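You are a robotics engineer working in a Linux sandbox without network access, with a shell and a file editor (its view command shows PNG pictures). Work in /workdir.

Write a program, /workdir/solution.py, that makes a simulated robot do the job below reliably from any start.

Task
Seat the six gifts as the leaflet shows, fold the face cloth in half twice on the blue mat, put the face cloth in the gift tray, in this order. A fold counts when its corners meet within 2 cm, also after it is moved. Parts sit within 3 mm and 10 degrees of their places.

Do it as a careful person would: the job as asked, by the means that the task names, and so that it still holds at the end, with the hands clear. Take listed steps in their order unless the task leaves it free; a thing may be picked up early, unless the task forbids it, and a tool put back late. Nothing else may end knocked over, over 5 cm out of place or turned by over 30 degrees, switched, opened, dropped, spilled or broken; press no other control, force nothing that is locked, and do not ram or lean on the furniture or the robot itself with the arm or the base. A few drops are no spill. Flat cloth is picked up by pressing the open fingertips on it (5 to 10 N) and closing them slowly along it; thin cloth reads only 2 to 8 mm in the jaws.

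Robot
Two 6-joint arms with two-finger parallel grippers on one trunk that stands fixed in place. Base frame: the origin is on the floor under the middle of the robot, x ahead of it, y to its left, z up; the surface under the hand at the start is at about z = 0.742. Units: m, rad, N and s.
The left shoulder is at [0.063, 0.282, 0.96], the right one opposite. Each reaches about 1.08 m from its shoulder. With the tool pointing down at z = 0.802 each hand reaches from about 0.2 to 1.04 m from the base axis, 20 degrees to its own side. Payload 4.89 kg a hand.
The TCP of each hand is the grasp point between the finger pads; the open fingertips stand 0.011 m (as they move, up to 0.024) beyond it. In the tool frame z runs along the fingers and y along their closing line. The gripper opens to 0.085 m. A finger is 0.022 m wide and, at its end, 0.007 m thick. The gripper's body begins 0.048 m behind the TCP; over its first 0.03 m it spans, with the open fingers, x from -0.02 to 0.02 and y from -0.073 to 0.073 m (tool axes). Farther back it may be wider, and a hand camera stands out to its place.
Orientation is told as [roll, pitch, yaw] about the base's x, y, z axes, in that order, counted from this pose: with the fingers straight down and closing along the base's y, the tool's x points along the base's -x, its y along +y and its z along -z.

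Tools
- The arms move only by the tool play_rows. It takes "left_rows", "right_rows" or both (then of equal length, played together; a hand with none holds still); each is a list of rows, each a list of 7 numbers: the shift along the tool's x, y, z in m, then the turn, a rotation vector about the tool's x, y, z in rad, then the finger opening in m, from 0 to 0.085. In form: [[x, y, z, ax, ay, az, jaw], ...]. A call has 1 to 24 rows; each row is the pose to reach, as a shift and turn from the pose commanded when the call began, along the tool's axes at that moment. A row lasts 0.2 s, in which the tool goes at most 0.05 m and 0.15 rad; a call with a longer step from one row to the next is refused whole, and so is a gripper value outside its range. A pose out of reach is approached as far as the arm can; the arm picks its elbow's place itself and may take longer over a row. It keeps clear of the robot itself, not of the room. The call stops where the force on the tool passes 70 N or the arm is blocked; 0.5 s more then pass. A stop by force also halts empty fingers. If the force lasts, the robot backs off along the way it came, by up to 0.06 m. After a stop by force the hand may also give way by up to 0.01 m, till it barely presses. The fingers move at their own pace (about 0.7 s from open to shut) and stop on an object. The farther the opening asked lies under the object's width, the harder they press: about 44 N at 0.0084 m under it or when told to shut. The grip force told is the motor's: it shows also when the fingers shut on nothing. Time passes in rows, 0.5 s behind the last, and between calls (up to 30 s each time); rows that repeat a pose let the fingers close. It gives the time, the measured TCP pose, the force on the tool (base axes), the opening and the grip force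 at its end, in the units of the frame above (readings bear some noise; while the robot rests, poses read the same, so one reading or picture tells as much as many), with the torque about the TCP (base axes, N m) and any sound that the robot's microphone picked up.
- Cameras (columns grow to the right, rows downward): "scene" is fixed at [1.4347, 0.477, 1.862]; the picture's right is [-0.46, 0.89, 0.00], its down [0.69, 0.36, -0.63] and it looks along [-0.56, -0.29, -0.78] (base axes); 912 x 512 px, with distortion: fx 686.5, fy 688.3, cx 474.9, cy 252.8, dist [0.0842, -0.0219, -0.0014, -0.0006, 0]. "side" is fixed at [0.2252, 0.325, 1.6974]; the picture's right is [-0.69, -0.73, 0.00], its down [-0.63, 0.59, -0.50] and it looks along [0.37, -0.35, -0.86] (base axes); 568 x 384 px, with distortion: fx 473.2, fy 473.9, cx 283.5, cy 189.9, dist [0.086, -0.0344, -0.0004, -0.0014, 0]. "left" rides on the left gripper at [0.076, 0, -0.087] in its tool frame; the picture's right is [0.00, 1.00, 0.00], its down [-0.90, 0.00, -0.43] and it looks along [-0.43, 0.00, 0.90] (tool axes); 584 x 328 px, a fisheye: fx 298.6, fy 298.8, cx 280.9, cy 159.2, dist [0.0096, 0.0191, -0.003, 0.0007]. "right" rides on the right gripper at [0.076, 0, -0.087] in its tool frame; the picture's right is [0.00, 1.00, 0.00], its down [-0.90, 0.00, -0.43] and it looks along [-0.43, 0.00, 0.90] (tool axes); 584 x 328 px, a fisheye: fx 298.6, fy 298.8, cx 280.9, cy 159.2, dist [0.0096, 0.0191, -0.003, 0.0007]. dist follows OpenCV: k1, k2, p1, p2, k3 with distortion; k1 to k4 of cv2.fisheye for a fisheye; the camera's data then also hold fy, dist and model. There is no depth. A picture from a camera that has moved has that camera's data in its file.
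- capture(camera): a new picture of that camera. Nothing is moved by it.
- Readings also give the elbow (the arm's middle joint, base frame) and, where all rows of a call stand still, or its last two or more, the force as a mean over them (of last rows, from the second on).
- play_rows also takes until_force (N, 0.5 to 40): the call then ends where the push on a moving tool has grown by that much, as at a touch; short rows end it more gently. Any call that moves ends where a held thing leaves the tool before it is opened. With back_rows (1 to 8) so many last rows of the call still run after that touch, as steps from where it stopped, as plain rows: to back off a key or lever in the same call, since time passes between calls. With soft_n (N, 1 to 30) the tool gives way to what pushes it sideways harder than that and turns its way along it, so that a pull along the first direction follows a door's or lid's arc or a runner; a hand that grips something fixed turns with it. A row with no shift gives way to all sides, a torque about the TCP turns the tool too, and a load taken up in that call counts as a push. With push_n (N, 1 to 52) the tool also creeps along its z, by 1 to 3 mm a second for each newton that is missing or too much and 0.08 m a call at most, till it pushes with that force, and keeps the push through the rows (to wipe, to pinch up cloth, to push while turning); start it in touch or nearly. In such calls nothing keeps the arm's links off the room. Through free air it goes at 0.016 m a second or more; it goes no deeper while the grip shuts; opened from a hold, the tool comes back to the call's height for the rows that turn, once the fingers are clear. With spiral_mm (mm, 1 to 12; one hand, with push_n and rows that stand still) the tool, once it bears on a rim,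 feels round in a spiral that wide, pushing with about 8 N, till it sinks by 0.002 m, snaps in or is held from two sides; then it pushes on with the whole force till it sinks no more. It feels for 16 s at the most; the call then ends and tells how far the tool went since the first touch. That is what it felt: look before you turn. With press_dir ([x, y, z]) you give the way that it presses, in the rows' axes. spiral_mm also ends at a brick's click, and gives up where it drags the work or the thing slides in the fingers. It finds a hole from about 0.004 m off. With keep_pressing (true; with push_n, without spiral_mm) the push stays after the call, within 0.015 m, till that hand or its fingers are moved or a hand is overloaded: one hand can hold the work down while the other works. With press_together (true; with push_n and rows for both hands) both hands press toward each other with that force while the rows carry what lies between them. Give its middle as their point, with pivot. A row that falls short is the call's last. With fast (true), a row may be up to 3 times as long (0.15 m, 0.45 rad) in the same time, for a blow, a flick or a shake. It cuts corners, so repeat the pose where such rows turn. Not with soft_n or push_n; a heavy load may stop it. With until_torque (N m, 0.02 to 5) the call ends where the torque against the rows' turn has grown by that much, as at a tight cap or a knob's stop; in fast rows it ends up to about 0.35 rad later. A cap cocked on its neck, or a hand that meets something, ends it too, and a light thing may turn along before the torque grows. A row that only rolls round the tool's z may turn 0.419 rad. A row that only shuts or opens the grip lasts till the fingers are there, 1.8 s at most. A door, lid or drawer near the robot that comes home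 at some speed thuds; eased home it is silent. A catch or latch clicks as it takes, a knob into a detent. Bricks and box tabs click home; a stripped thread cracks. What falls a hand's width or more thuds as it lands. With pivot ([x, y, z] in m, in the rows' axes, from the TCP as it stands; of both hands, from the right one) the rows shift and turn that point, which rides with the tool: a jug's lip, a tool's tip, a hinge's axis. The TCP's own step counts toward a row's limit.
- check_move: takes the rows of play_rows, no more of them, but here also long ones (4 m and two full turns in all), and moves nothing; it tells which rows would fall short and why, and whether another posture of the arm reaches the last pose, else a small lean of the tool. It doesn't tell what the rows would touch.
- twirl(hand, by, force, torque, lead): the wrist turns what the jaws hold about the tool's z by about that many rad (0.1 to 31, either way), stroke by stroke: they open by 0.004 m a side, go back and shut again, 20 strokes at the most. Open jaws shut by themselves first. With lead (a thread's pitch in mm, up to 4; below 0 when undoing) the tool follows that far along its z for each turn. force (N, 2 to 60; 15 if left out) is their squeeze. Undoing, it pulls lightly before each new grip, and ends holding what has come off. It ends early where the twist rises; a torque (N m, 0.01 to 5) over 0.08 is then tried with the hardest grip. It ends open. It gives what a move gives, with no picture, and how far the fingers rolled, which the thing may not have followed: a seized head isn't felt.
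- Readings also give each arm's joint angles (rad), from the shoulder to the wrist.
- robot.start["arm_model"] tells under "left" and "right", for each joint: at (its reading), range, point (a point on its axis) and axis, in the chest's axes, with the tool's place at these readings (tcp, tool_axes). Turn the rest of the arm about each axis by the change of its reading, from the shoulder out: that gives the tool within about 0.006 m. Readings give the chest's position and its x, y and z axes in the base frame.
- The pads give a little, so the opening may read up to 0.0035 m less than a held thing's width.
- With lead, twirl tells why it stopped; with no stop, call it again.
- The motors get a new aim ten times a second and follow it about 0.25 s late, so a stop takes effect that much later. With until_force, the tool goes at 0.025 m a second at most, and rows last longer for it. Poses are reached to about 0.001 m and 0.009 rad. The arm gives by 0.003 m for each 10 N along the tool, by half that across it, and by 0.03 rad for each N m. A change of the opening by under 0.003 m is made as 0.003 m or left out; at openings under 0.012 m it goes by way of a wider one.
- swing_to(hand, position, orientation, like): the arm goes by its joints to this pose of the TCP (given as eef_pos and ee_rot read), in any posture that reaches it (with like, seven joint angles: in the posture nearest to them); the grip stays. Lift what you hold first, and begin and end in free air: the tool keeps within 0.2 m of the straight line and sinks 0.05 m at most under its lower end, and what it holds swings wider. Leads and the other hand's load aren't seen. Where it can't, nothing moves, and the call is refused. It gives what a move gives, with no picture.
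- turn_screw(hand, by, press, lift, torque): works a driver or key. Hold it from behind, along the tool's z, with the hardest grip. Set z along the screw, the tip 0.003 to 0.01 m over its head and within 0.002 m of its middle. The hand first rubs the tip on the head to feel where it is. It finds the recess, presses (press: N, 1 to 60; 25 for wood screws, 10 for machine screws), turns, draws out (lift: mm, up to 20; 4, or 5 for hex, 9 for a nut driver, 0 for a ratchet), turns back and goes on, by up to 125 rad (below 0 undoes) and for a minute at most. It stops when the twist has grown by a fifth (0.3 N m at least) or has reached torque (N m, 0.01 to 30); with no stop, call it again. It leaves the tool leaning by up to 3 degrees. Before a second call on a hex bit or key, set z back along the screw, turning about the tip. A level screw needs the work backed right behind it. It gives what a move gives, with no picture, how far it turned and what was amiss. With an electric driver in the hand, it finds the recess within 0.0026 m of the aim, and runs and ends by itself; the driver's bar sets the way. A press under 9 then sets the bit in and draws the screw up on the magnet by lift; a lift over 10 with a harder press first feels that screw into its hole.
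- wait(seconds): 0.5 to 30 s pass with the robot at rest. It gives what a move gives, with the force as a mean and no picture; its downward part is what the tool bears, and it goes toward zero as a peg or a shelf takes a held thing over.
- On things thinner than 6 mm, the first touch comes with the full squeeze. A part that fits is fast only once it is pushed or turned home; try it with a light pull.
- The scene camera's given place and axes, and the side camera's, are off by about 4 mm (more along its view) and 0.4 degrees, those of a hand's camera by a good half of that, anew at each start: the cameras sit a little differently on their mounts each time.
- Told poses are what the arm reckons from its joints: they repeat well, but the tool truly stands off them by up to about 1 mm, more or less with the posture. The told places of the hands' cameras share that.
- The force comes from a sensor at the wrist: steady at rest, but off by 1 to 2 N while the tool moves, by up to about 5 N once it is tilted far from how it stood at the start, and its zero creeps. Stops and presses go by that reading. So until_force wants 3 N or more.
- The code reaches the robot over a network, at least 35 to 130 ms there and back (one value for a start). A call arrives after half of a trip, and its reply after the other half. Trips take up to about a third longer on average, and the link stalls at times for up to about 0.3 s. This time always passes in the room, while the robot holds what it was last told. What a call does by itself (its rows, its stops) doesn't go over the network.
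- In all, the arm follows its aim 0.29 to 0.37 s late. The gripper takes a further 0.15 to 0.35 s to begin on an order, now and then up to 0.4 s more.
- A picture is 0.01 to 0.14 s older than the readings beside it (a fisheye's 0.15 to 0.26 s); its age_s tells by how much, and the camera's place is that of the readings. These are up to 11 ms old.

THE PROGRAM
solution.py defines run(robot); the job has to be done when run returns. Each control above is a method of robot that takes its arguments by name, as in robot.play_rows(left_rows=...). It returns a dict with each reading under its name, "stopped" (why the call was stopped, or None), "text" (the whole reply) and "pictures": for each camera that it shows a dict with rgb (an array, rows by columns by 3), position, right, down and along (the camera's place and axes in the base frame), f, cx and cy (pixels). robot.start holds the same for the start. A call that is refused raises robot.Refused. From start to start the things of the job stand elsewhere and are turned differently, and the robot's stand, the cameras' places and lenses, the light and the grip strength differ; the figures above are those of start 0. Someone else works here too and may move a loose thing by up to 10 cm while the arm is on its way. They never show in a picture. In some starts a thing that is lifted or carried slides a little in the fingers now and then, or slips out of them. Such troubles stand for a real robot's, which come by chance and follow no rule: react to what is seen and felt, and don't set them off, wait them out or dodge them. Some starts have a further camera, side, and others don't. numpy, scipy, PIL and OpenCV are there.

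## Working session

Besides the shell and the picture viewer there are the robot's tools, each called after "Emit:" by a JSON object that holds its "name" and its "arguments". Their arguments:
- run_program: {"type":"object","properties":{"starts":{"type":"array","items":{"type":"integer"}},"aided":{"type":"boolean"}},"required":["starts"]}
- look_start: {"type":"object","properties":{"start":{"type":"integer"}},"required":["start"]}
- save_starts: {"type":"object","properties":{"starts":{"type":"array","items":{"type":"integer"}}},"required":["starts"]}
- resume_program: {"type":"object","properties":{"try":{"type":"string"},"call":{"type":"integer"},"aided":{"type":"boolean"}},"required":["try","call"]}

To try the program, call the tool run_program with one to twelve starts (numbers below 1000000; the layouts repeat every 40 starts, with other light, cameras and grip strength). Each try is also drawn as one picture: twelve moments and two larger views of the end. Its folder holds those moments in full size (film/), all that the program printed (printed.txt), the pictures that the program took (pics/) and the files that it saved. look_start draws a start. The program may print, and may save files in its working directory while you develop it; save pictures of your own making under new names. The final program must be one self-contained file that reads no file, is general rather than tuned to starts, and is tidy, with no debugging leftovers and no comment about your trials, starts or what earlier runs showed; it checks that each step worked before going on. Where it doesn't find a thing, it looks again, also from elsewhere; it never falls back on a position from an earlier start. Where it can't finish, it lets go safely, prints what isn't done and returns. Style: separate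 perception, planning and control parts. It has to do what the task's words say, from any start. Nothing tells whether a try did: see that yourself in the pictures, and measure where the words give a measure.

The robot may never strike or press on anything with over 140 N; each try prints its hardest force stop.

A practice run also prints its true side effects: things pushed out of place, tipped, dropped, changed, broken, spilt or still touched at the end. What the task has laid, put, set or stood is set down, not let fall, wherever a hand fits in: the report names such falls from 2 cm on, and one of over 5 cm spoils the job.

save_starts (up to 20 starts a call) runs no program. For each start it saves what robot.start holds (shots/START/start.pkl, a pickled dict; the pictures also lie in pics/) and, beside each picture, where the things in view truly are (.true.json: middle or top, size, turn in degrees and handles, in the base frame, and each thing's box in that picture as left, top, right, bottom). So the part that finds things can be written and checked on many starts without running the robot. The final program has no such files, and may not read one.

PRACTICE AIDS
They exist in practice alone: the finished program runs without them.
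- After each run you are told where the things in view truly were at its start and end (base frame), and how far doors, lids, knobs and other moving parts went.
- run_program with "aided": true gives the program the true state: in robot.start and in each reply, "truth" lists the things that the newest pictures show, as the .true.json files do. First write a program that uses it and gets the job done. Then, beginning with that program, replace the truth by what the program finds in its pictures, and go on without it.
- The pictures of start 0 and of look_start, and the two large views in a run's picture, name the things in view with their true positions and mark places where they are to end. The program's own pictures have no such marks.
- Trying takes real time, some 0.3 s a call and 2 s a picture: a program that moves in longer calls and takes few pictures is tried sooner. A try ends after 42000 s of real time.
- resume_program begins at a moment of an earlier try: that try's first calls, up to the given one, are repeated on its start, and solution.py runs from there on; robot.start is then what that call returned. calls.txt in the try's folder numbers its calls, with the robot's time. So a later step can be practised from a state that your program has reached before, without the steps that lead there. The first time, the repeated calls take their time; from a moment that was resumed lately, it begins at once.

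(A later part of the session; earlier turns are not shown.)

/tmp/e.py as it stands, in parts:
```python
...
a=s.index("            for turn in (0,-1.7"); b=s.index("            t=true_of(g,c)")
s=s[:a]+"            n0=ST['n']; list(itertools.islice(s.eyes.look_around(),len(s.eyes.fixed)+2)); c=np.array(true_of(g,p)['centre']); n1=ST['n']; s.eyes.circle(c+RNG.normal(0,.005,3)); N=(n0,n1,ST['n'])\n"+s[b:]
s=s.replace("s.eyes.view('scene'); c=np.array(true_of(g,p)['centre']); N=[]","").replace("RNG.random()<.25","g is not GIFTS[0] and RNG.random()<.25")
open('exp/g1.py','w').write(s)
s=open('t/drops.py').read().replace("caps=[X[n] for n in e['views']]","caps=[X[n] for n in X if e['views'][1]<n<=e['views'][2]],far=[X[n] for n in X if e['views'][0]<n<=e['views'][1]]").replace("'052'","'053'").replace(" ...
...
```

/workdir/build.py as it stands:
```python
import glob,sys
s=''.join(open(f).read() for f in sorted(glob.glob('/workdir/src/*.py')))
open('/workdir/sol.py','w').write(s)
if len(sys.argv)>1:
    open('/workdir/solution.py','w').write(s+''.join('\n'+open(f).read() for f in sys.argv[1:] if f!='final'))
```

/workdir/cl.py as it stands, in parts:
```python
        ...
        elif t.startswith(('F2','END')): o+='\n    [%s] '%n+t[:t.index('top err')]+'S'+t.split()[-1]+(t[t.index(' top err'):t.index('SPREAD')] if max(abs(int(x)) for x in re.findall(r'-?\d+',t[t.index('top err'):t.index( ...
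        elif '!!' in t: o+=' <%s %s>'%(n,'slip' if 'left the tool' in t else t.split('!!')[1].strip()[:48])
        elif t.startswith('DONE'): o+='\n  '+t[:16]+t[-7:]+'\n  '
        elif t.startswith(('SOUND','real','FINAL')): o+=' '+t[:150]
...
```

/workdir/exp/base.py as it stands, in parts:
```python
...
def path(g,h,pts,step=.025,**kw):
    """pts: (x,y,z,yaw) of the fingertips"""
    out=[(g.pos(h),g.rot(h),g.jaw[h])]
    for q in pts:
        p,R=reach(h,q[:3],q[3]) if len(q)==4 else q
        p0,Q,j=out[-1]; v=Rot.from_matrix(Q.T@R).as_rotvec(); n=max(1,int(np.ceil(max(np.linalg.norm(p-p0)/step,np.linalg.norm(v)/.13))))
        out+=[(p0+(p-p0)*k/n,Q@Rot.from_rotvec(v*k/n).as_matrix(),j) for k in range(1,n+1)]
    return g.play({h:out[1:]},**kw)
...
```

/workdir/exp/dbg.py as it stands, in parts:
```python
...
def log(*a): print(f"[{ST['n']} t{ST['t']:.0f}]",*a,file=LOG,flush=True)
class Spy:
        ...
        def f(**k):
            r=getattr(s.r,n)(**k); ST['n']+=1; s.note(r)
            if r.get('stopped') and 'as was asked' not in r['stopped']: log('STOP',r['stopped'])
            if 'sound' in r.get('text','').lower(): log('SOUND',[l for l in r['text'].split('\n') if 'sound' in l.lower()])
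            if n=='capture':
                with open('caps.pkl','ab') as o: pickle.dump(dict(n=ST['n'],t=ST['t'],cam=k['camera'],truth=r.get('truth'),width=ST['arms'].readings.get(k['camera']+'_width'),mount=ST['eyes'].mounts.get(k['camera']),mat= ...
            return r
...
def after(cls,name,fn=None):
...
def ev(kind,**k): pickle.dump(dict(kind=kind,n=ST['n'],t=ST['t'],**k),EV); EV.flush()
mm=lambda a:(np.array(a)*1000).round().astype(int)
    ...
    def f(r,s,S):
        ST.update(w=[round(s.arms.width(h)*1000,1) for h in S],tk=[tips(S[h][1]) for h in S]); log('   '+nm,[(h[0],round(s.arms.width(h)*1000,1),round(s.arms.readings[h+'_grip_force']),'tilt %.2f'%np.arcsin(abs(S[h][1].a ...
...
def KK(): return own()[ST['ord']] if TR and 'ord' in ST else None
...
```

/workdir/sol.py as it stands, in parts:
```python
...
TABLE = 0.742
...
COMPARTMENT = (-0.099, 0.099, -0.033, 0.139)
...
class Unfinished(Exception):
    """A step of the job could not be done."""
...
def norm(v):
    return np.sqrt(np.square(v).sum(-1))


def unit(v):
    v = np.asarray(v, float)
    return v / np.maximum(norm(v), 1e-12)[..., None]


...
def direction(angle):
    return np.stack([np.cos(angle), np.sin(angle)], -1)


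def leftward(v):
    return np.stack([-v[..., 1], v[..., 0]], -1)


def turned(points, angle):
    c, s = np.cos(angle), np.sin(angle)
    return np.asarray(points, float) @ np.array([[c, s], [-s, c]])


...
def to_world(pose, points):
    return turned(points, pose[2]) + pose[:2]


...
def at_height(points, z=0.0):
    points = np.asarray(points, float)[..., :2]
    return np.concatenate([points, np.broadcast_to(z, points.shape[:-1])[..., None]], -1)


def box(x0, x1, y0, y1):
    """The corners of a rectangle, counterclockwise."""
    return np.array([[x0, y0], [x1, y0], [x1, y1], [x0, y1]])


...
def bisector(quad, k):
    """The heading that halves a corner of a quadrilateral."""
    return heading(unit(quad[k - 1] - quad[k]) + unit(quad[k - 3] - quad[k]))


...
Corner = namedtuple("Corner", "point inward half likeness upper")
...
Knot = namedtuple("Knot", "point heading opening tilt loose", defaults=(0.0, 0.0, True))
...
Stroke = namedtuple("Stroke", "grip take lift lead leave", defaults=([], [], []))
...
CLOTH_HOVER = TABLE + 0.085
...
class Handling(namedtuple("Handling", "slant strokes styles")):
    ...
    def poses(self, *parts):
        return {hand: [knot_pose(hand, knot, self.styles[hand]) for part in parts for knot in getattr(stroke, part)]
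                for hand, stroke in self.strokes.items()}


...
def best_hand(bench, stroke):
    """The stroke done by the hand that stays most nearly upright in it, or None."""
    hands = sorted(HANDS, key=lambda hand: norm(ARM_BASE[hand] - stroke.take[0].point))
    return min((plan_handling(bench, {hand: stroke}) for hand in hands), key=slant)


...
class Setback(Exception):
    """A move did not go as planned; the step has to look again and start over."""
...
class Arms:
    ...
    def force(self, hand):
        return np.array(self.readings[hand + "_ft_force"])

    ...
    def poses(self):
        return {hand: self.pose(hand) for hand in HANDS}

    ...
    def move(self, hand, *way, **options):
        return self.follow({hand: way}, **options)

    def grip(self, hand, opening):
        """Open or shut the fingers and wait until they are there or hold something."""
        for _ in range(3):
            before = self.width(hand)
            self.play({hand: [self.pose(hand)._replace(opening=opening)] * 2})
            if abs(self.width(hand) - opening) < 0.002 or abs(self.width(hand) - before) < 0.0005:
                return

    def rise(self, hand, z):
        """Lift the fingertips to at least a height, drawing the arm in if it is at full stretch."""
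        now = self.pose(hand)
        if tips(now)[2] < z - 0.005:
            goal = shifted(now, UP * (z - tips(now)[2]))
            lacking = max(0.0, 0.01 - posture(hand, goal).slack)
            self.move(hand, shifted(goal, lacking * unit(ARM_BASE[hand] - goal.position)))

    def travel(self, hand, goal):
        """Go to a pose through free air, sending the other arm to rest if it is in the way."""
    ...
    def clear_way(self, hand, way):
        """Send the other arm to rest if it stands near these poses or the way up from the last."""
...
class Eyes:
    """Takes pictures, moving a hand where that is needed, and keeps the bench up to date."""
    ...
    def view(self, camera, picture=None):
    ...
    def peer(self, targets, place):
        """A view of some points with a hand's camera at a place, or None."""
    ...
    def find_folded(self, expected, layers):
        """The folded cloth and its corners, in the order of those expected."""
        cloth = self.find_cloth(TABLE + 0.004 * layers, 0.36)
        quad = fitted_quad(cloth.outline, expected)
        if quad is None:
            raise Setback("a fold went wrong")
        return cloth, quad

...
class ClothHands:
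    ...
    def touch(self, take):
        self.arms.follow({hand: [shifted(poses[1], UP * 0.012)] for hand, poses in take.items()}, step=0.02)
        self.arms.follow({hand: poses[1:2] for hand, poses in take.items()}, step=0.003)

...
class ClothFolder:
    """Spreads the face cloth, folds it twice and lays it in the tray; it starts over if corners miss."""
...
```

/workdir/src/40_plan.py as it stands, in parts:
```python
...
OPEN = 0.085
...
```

View /workdir/v/m0.png

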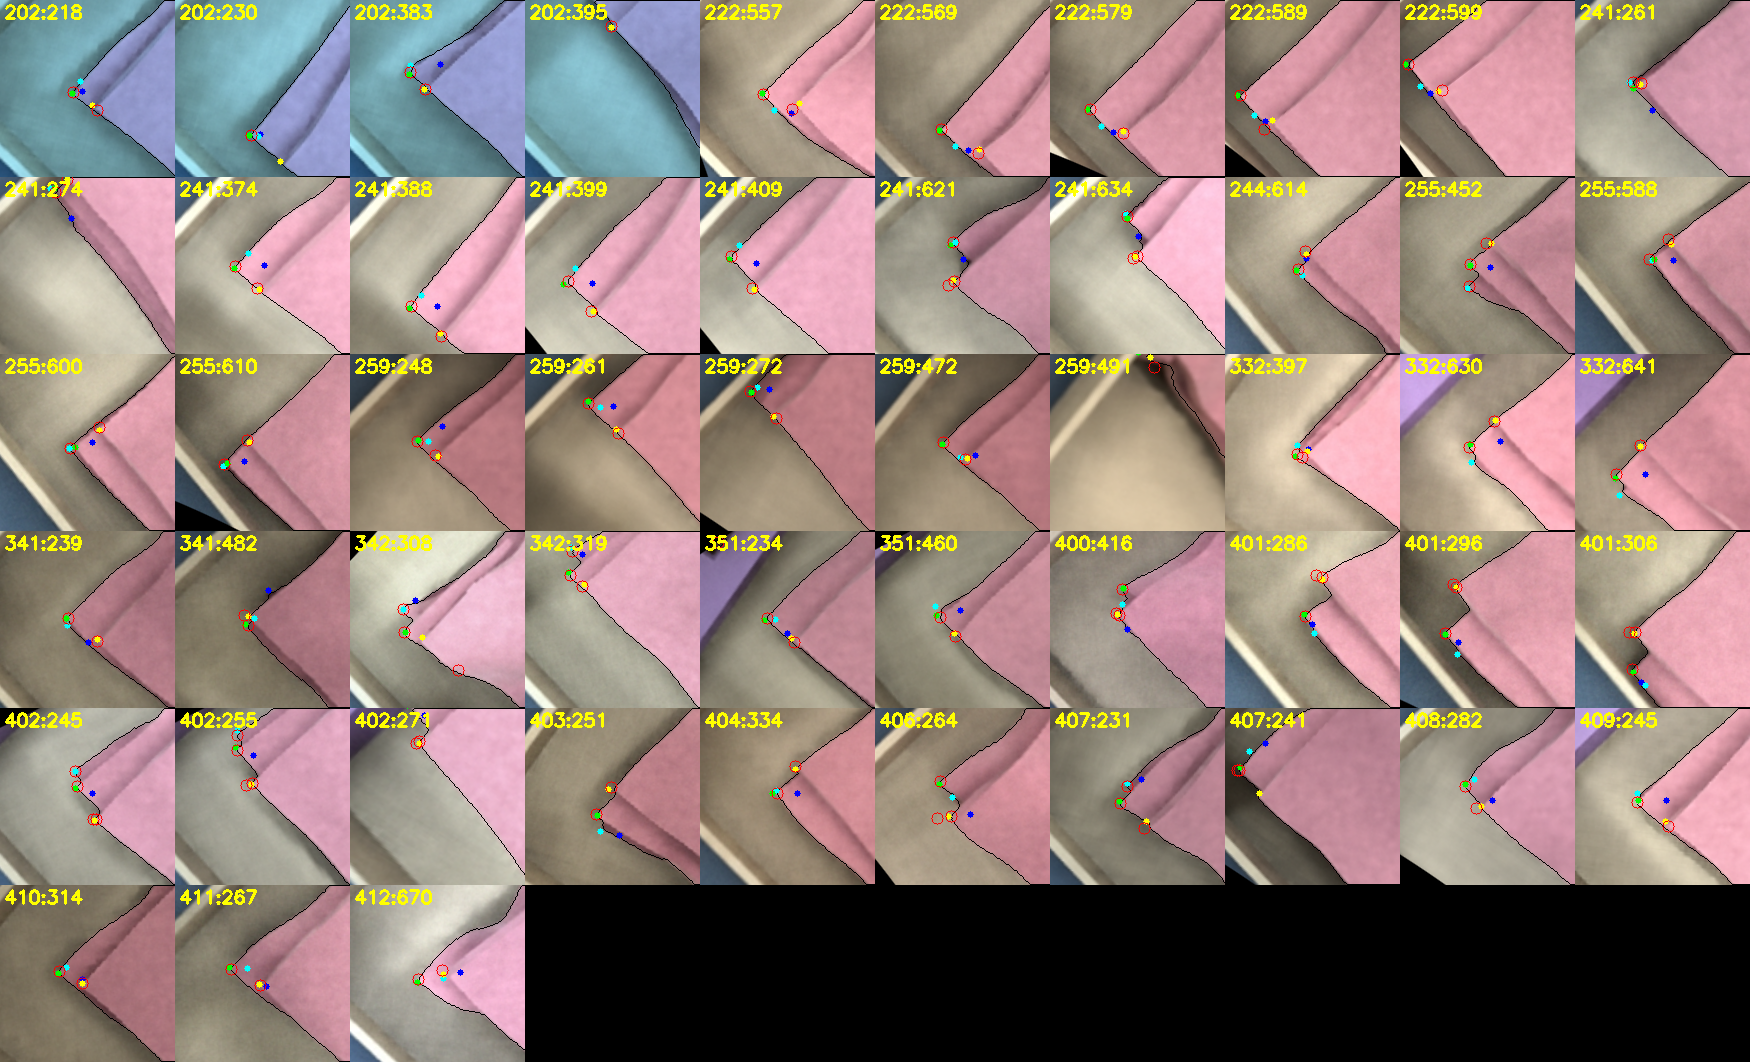

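```bash
cd /workdir && cat > exp/c3.py <<'EOF'
T0=time.time(); MINUTES=75
def uvb(q):
    u,v=unit(q[0]-q[3]+q[1]-q[2]),q[0]-q[1]; return np.array([u,leftward(u)*np.sign(leftward(u)@v)]).T
def tell(tag,q,*x):
    K=KK(); P=K[:,:2]; a=(P-P[0])@uvb(q); log('X',tag,'u',mm(a[1:,0]),'v',mm(a[1:,1]),'z',mm(K[:,2]-TABLE),'S%.0f'%(norm(P[:,None]-P).max()*1000),*x); ev('tell',tag=tag,K=K,quad=q.copy())
def shots(s,q,l,tag):
    c=at_height(KK()[:,:2].mean(0),TABLE+.004*l); inward=bisector(q,0); T=c+at_height(turned([(-.015,-.015),(.035,-.01),(-.01,.035)],inward-np.pi/4)); got=''
    for az,el in ((0,90),(0,62),(0,45),(-40,50),(40,50)):
        v=None
        for h in (.13,.16,.19):
            v=v or s.eyes.peer(T,c+at_height(-h/np.tan(np.radians(el))*direction(inward+np.radians(az)),h))
        got+='x' if v else '-'
        if v: ev('shot',tag=tag,az=az,el=el,K=KK(),quad=q.copy(),l=l,corner=c,inward=inward)
    tell(tag,q,got)
_fa=ClothFolder.fold_again
def fa(s,*a):
    r=_fa(s,*a); shots(s,r[1],4,'mat'); return r
ClothFolder.fold_again=fa
def slide(s,q,path,z,tags):
    pts=[at_height(path[0],CLOTH_HOVER)]+[at_height(p,TABLE+z) for p in path]+[at_height(path[-1],TABLE+z+.015),at_height(path[-1],TABLE+z+.03)]
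    plan=min((best_hand(s.bench,Stroke('touch',k[:2],[],k[1:-2],k[-2:])) for k in ([Knot(p,bisector(q,0)+t,loose=False) for p in pts] for t in (0,np.pi/2,np.pi/4,-np.pi/4))),key=slant)
    if plan is None: return log('X no plan',tags)
    h=list(plan.strokes)[0]; A=s.arms; W=plan.poses('take','lead','leave')[h]; A.clear_way(h,W); A.travel(h,W[0]); f0=A.force(h); s.hands.touch({h:W[:2]})
    F=[(A.force(h)-f0).round(1)]
    for w in W[3:-2]: A.move(h,w,step=.004); F.append((A.force(h)-f0).round(1))
    A.move(h,W[-2],step=.003); A.rise(h,CLOTH_HOVER); A.grip(h,OPEN); s.eyes.view(h); tell(tags,q,'F',[float(f[2]) for f in F],'wall',mm(((ST['wall']-KK()[:,:2])@ST['B']).min(0)))
def cs(s,place):
    cloth,q=s.eyes.find_folded(place,5); tell('end',q); w=direction(bisector(q,0))
    C=to_world(s.bench.tray,box(*COMPARTMENT)); C=C[norm(q[:,None]-C).argmin(1)]; B=uvb(C); ST.update(wall=C[0],B=B)
    slide(s,q,[KK()[3,:2]+.03*w],.019,'pat'); shots(s,q,5,'tray')
    z=s.random.choice([.019,.022])
    slide(s,q,[KK()[3,:2]-B@(.026,.026),C[0]-B@(.026+.008,.026+.001)],z,'jog1 %d'%(z*1000))
    slide(s,q,[KK()[3,:2]-B@(.028,.028),C[0]-B@(.028-.001,.028-.004)],z,'jog2')
    p=KK()[3,:2]-B@(.04,.04); slide(s,q,[p,p-B@(.028,.028)],.019,'back'); shots(s,q,5,'tray2')
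    log('DONE min',round((time.time()-T0)/60))
    if time.time()-T0<(MINUTES-22)*60:
        K=KK()[3,:2]; s.top_corners=[Corner(K,bisector(q,0),np.pi/4,1.,True)]; raise Setback('again')
    return q
ClothFolder.check_stowed=cs; after(ClothFolder,'check_stowed')
_fc=Eyes.find_cloth
def fc2(s,*a):
    if not a and time.time()-T0>MINUTES*60: raise Unfinished('time')
    return _fc(s,*a)
Eyes.find_cloth=fc2
EOF
python - <<'EOF'
s=open('/workdir/cl.py').read()
s=s.replace("        elif '!!' in t:","        elif t.startswith('X '): o+='\\n      [%s] '%n+t[2:]\n        elif t.startswith('gap'): o+=' g'+t[4:]\n        elif '!!' in t:").replace("t[:16]+t[-7:]","t[:30]")
open('/workdir/cl.py','w').write(s)
EOF
python build.py exp/dbg.py exp/c3.py
```

```text
(no output)
```

Emit:
{"name": "run_program", "arguments": {"starts": [414,415,417,419,420,421], "aided": true}}

```text
start 414: the program ran to its end; ended at 1854 s after 773 calls; force stops 0; side effects: none; picture: runs/058_start414/film.png
truly, at the start (base frame, m): gift tray middle [0.395, 0.107, 0.759], turned -168.0 degrees; face cream jar middle [0.674, 0.092, 0.76], turned 0.0 degrees; serum bottle middle [0.631, -0.028, 0.754], turned 125.0 degrees; eye cream pot middle [0.684, 0.263, 0.756], turned -96.0 degrees; lip balm pot middle [0.537, 0.196, 0.756], turned 37.0 degrees; guest soap middle [0.572, 0.114, 0.754], turned 72.0 degrees; guest soap middle [0.584, 0.038, 0.754], turned -81.0 degrees; face cloth middle [0.829, 0.216, 0.768], its own corners [[0.879, 0.283, 0.745], [0.805, 0.181, 0.746], [0.756, 0.132, 0.745], [0.894, 0.197, 0.75]], 23% lying open; blue mat top [0.636, 0.124, 0.742], turned -168.0 degrees; gift tray top [0.406, 0.055, 0.746], turned -168.0 degrees; gift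 leaflet middle [0.603, -0.23, 0.873], turned -172.0 degrees
truly, at the end (base frame, m): gift tray middle [0.392, 0.104, 0.759], turned -168.0 degrees; face cream jar middle [0.441, 0.205, 0.784], turned 12.0 degrees; serum bottle middle [0.388, 0.193, 0.778], turned -168.0 degrees; eye cream pot middle [0.348, 0.159, 0.78], turned -85.0 degrees; lip balm pot middle [0.337, 0.209, 0.78], turned 49.0 degrees; guest soap middle [0.303, 0.15, 0.778], turned 12.0 degrees; guest soap middle [0.293, 0.197, 0.778], turned -168.0 degrees; face cloth middle [0.415, 0.056, 0.761], its own corners [[0.458, 0.126, 0.749], [0.46, 0.121, 0.766], [0.457, 0.131, 0.761], [0.459, 0.13, 0.755]], 24% lying open; blue mat top [0.636, 0.124, 0.742], turned -168.0 degrees; gift tray top [0.403, 0.052, 0.746], turned -168.0 degrees
truly, parts that move: mailer right inner wall turns from 90 (shut) to 0 (open) degrees: 0 at the start, 0 to 0 on the way, 0 at the end; mailer right wall top turns from 90 (shut) to 0 (open) degrees: 0 at the start, 0 to 0 on the way, 0 at the end; mailer right outer wall turns from 90 (shut) to 0 (open) degrees: -0 at the start, -0 to -0 on the way, -0 at the end; mailer right back ear turns from 90 (shut) to 0 (open) degrees: 0 at the start, 0 to 0 on the way, 0 at the end; mailer right front ear turns from 90 (shut) to 0 (open) degrees: -0 at the start, -0 to -0 on the way, -0 at the end
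Done: the six gifts are seated, and the face cloth lies folded twice in the tray.

start 415: the program ran to its end; ended at 1982 s after 820 calls; force stops 0; side effects: none; picture: runs/058_start415/film.png
truly, at the start (base frame, m): gift tray middle [0.46, -0.104, 0.759], turned 176.0 degrees; face cream jar middle [0.643, -0.134, 0.76], turned -8.0 degrees; serum bottle middle [0.637, 0.004, 0.754], turned -171.0 degrees; eye cream pot middle [0.82, -0.12, 0.756], turned 91.0 degrees; lip balm pot middle [0.631, 0.111, 0.756], turned -41.0 degrees; guest soap middle [0.682, -0.254, 0.754], turned 27.0 degrees; guest soap middle [0.815, 0.096, 0.754], turned -42.0 degrees; face cloth middle [0.924, -0.029, 0.767], its own corners [[0.977, 0.013, 0.745], [0.886, -0.06, 0.745], [0.839, -0.102, 0.745], [0.98, -0.061, 0.778]], 23% lying open; blue mat top [0.696, -0.063, 0.742], turned -179.0 degrees; gift tray top [0.456, -0.157, 0.746], turned 176.0 degrees; gift leaflet middle [0.721, -0.409, 0.873], turned 177.0 degrees; boxed perfume middle [0.864, -0.649, 0.925], turned 98.0 degrees
truly, at the end (base frame, m): gift tray middle [0.462, -0.104, 0.759], turned 176.0 degrees; face cream jar middle [0.537, -0.02, 0.784], turned -12.0 degrees; serum bottle middle [0.482, -0.017, 0.778], turned 176.0 degrees; eye cream pot middle [0.434, -0.039, 0.78], turned 86.0 degrees; lip balm pot middle [0.438, 0.012, 0.78], turned -48.0 degrees; guest soap middle [0.389, -0.036, 0.778], turned -4.0 degrees; guest soap middle [0.393, 0.014, 0.778], turned -4.0 degrees; face cloth middle [0.467, -0.157, 0.76], its own corners [[0.52, -0.212, 0.749], [0.524, -0.217, 0.767], [0.524, -0.225, 0.761], [0.522, -0.222, 0.752]], 25% lying open; blue mat top [0.696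, -0.063, 0.742], turned -179.0 degrees; gift tray top [0.458, -0.157, 0.746], turned 176.0 degrees
truly, parts that move: mailer right inner wall turns from 90 (shut) to 0 (open) degrees: 0 at the start, 0 to 0 on the way, 0 at the end; mailer right wall top turns from 90 (shut) to 0 (open) degrees: 0 at the start, 0 to 0 on the way, 0 at the end; mailer right outer wall turns from 90 (shut) to 0 (open) degrees: -0 at the start, -0 to -0 on the way, -0 at the end; mailer right front ear turns from 90 (shut) to 0 (open) degrees: -0 at the start, -0 to -0 on the way, -0 at the end; mailer right back ear turns from 90 (shut) to 0 (open) degrees: 0 at the start, 0 to 0 on the way, 0 at the end; mailer right lid wing turns from 90 (shut) to 0 (open) degrees: 0 at the start, 0 to 0 on the way, 0 at the end
Done: the six gifts are seated, and the face cloth lies folded twice in the tray.

start 417: the program ran to its end; ended at 2124 s after 909 calls; force stops 0; side effects: none; picture: runs/058_start417/film.png
truly, at the start (base frame, m): gift tray middle [0.411, -0.115, 0.759], turned -171.0 degrees; face cream jar middle [0.623, -0.04, 0.76], turned -108.0 degrees; serum bottle middle [0.636, 0.068, 0.754], turned -161.0 degrees; eye cream pot middle [0.681, -0.176, 0.756], turned 155.0 degrees; lip balm pot middle [0.808, -0.107, 0.756], turned -63.0 degrees; guest soap middle [0.753, 0.024, 0.754], turned 117.0 degrees; guest soap middle [0.54, 0.117, 0.754], turned -134.0 degrees; face cloth middle [0.882, -0.038, 0.769], its own corners [[0.945, 0.01, 0.745], [0.845, -0.054, 0.745], [0.781, -0.095, 0.745], [0.938, -0.073, 0.755]], 23% lying open; blue mat top [0.642, -0.066, 0.742], turned -177.0 degrees; gift tray top [0.419, -0.167, 0.746],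 turned -171.0 degrees; gift leaflet middle [0.58, -0.423, 0.873], turned -179.0 degrees
truly, at the end (base frame, m): gift tray middle [0.401, -0.114, 0.759], turned -172.0 degrees; face cream jar middle [0.457, -0.018, 0.784], turned -101.0 degrees; serum bottle middle [0.404, -0.025, 0.778], turned -172.0 degrees; eye cream pot middle [0.362, -0.056, 0.78], turned 162.0 degrees; lip balm pot middle [0.355, -0.006, 0.78], turned -54.0 degrees; guest soap middle [0.316, -0.063, 0.778], turned -172.0 degrees; guest soap middle [0.309, -0.012, 0.778], turned -171.0 degrees; face cloth middle [0.417, -0.164, 0.759], its own corners [[0.487, -0.209, 0.773], [0.483, -0.207, 0.749], [0.483, -0.219, 0.755], [0.484, -0.219, 0.761]], 26% lying open; blue mat top [0.642, -0.066, 0.742], turned -177.0 degrees; gift tray top [0.409, -0.166, 0.746], turned -172.0 degrees; gift leaflet middle [0.58, -0.423, 0.873], turned -179.0 degrees
truly, parts that move: mailer right inner wall turns from 90 (shut) to 0 (open) degrees: 0 at the start, 0 to 0 on the way, 0 at the end; mailer right wall top turns from 90 (shut) to 0 (open) degrees: 0 at the start, 0 to 0 on the way, 0 at the end; mailer right outer wall turns from 90 (shut) to 0 (open) degrees: -0 at the start, -0 to -0 on the way, -0 at the end; mailer right front ear turns from 90 (shut) to 0 (open) degrees: -0 at the start, -0 to -0 on the way, -0 at the end; mailer right lid wing turns from 90 (shut) to 0 (open) degrees: 0 at the start, 0 to 0 on the way, 0 at the end; mailer right back ear turns from 90 (shut) to 0 (open) degrees: 0 at the start, 0 to 0 on the way, 0 at the end
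Done: the six gifts are seated, and the face cloth lies folded twice in the tray.

start 419: the program ran to its end; ended at 1826 s after 789 calls; force stops 0; side effects: none; picture: runs/058_start419/film.png
truly, at the start (base frame, m): gift tray middle [0.46, 0.018, 0.759], turned 176.0 degrees; face cream jar middle [0.702, 0.078, 0.76], turned -64.0 degrees; serum bottle middle [0.802, 0.089, 0.754], turned -128.0 degrees; eye cream pot middle [0.674, -0.107, 0.756], turned 49.0 degrees; lip balm pot middle [0.603, -0.159, 0.756], turned -15.0 degrees; guest soap middle [0.537, 0.209, 0.754], turned 169.0 degrees; guest soap middle [0.686, 0.164, 0.754], turned 109.0 degrees; face cloth middle [0.958, 0.008, 0.769], its own corners [[1.023, 0.056, 0.745], [0.925, -0.021, 0.746], [0.871, -0.062, 0.745], [1.018, -0.023, 0.768]], 23% lying open; blue mat top [0.707, -0.007, 0.742], turned 173.0 degrees; gift tray top [0.456, -0.034, 0.746], turned 176.0 degrees; gift leaflet middle [0.646, -0.333, 0.873], turned 175.0 degrees; boxed perfume middle [0.789, -0.611, 0.925], turned 90.0 degrees
truly, at the end (base frame, m): gift tray middle [0.46, 0.018, 0.759], turned 176.0 degrees; face cream jar middle [0.536, 0.101, 0.784], turned -68.0 degrees; serum bottle middle [0.482, 0.105, 0.778], turned 176.0 degrees; eye cream pot middle [0.433, 0.084, 0.78], turned 43.0 degrees; lip balm pot middle [0.437, 0.135, 0.78], turned -18.0 degrees; guest soap middle [0.389, 0.087, 0.778], turned 176.0 degrees; guest soap middle [0.392, 0.137, 0.778], turned 176.0 degrees; face cloth middle [0.464, -0.035, 0.758], its own corners [[0.526, -0.092, 0.77], [0.51, -0.096, 0.749], [0.519, -0.1, 0.755], [0.524, -0.101, 0.76]], 27% lying open; blue mat top [0.707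, -0.007, 0.742], turned 173.0 degrees; gift tray top [0.457, -0.034, 0.746], turned 176.0 degrees
truly, parts that move: mailer right inner wall turns from 90 (shut) to 0 (open) degrees: 0 at the start, 0 to 0 on the way, 0 at the end; mailer right wall top turns from 90 (shut) to 0 (open) degrees: 0 at the start, 0 to 0 on the way, 0 at the end; mailer right outer wall turns from 90 (shut) to 0 (open) degrees: -0 at the start, -0 to -0 on the way, -0 at the end; mailer right front ear turns from 90 (shut) to 0 (open) degrees: -0 at the start, -0 to -0 on the way, -0 at the end
Done: the six gifts are seated, and the face cloth lies folded twice in the tray.

start 420: the program ran to its end; ended at 1838 s after 822 calls; force stops 0; side effects: none; picture: runs/058_start420/film.png
truly, at the start (base frame, m): gift tray middle [0.445, 0.05, 0.759], turned -179.0 degrees; face cream jar middle [0.601, -0.119, 0.76], turned 54.0 degrees; serum bottle middle [0.785, -0.156, 0.754], turned -17.0 degrees; eye cream pot middle [0.492, -0.164, 0.756], turned -162.0 degrees; lip balm pot middle [0.673, -0.215, 0.756], turned 123.0 degrees; guest soap middle [0.643, 0.006, 0.754], turned -142.0 degrees; guest soap middle [0.715, 0.083, 0.754], turned 130.0 degrees; face cloth middle [0.856, 0.003, 0.769], its own corners [[0.925, 0.024, 0.745], [0.817, -0.013, 0.745], [0.75, -0.032, 0.745], [0.89, -0.053, 0.767]], 25% lying open; blue mat top [0.657, -0.036, 0.742], turned 175.0 degrees; gift tray top [0.446, -0.003, 0.746], turned -179.0 degrees; gift leaflet middle [0.554, -0.375, 0.873], turned 170.0 degrees; boxed perfume middle [0.757, -0.638, 0.925], turned 91.0 degrees; boxed perfume middle [0.831, -0.644, 0.925], turned 89.0 degrees; boxed perfume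 middle [0.75, -0.71, 0.925], turned 89.0 degrees
truly, at the end (base frame, m): gift tray middle [0.453, 0.045, 0.759], turned 179.0 degrees; face cream jar middle [0.523, 0.133, 0.784], turned 54.0 degrees; serum bottle middle [0.469, 0.133, 0.778], turned 179.0 degrees; eye cream pot middle [0.422, 0.109, 0.78], turned -160.0 degrees; lip balm pot middle [0.423, 0.159, 0.78], turned 120.0 degrees; guest soap middle [0.377, 0.11, 0.778], turned 179.0 degrees; guest soap middle [0.378, 0.158, 0.778], turned 179.0 degrees; face cloth middle [0.442, -0.008, 0.758], its own corners [[0.386, -0.069, 0.754], [0.385, -0.073, 0.76], [0.38, -0.061, 0.772], [0.385, -0.066, 0.749]], 27% lying open; blue mat top [0.657, -0.036, 0.742], turned 175.0 degrees; gift tray top [0.452, -0.008, 0.746], turned 179.0 degrees; gift leaflet middle [0.554, -0.375, 0.873], turned 170.0 degrees
truly, parts that move: mailer right inner wall turns from 90 (shut) to 0 (open) degrees: 0 at the start, 0 to 0 on the way, 0 at the end; mailer right wall top turns from 90 (shut) to 0 (open) degrees: 0 at the start, 0 to 0 on the way, 0 at the end; mailer right outer wall turns from 90 (shut) to 0 (open) degrees: -0 at the start, -0 to -0 on the way, -0 at the end; mailer right front ear turns from 90 (shut) to 0 (open) degrees: -0 at the start, -0 to -0 on the way, -0 at the end; mailer right back ear turns from 90 (shut) to 0 (open) degrees: 0 at the start, 0 to 0 on the way, 0 at the end
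Done: the six gifts are seated, and the face cloth lies folded twice in the tray.

start 421: the program ran to its end; ended at 1873 s after 770 calls; force stops 0; side effects: none; picture: runs/058_start421/film.png
truly, at the start (base frame, m): gift tray middle [0.474, 0.128, 0.759], turned -172.0 degrees; face cream jar middle [0.642, 0.124, 0.76], turned 35.0 degrees; serum bottle middle [0.702, 0.203, 0.754], turned 105.0 degrees; eye cream pot middle [0.725, 0.031, 0.756], turned -51.0 degrees; lip balm pot middle [0.771, -0.05, 0.756], turned 130.0 degrees; guest soap middle [0.606, -0.092, 0.754], turned -54.0 degrees; guest soap middle [0.664, 0.271, 0.754], turned 163.0 degrees; face cloth middle [0.936, 0.085, 0.767], its own corners [[0.985, 0.148, 0.745], [0.906, 0.051, 0.746], [0.859, 0.008, 0.745], [0.999, 0.05, 0.745]], 22% lying open; blue mat top [0.684, 0.1, 0.742], turned -177.0 degrees; gift tray top [0.482, 0.076, 0.746], turned -172.0 degrees; gift leaflet middle [0.618, -0.249, 0.873], turned -178.0 degrees
truly, at the end (base frame, m): gift tray middle [0.478, 0.127, 0.759], turned -172.0 degrees; face cream jar middle [0.535, 0.223, 0.784], turned 43.0 degrees; serum bottle middle [0.481, 0.216, 0.778], turned -173.0 degrees; eye cream pot middle [0.438, 0.185, 0.78], turned -38.0 degrees; lip balm pot middle [0.432, 0.235, 0.78], turned 137.0 degrees; guest soap middle [0.394, 0.18, 0.778], turned 7.0 degrees; guest soap middle [0.386, 0.229, 0.778], turned -172.0 degrees; face cloth middle [0.5, 0.079, 0.763], its own corners [[0.573, 0.033, 0.758], [0.56, 0.025, 0.767], [0.557, 0.028, 0.749], [0.57, 0.033, 0.749]], 25% lying open; blue mat top [0.684, 0.1, 0.742], turned -177.0 degrees; gift tray top [0.485, 0.074, 0.746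], turned -172.0 degrees
truly, parts that move: mailer right inner wall turns from 90 (shut) to 0 (open) degrees: 0 at the start, 0 to 0 on the way, 0 at the end; mailer right wall top turns from 90 (shut) to 0 (open) degrees: 0 at the start, 0 to 0 on the way, 0 at the end; mailer right front ear turns from 90 (shut) to 0 (open) degrees: -0 at the start, -0 to -0 on the way, -0 at the end; mailer right outer wall turns from 90 (shut) to 0 (open) degrees: -0 at the start, -0 to -0 on the way, -0 at the end; mailer right back ear turns from 90 (shut) to 0 (open) degrees: 0 at the start, 0 to 0 on the way, 0 at the end
Done: the six gifts are seated, and the face cloth lies folded twice in the tray.
```

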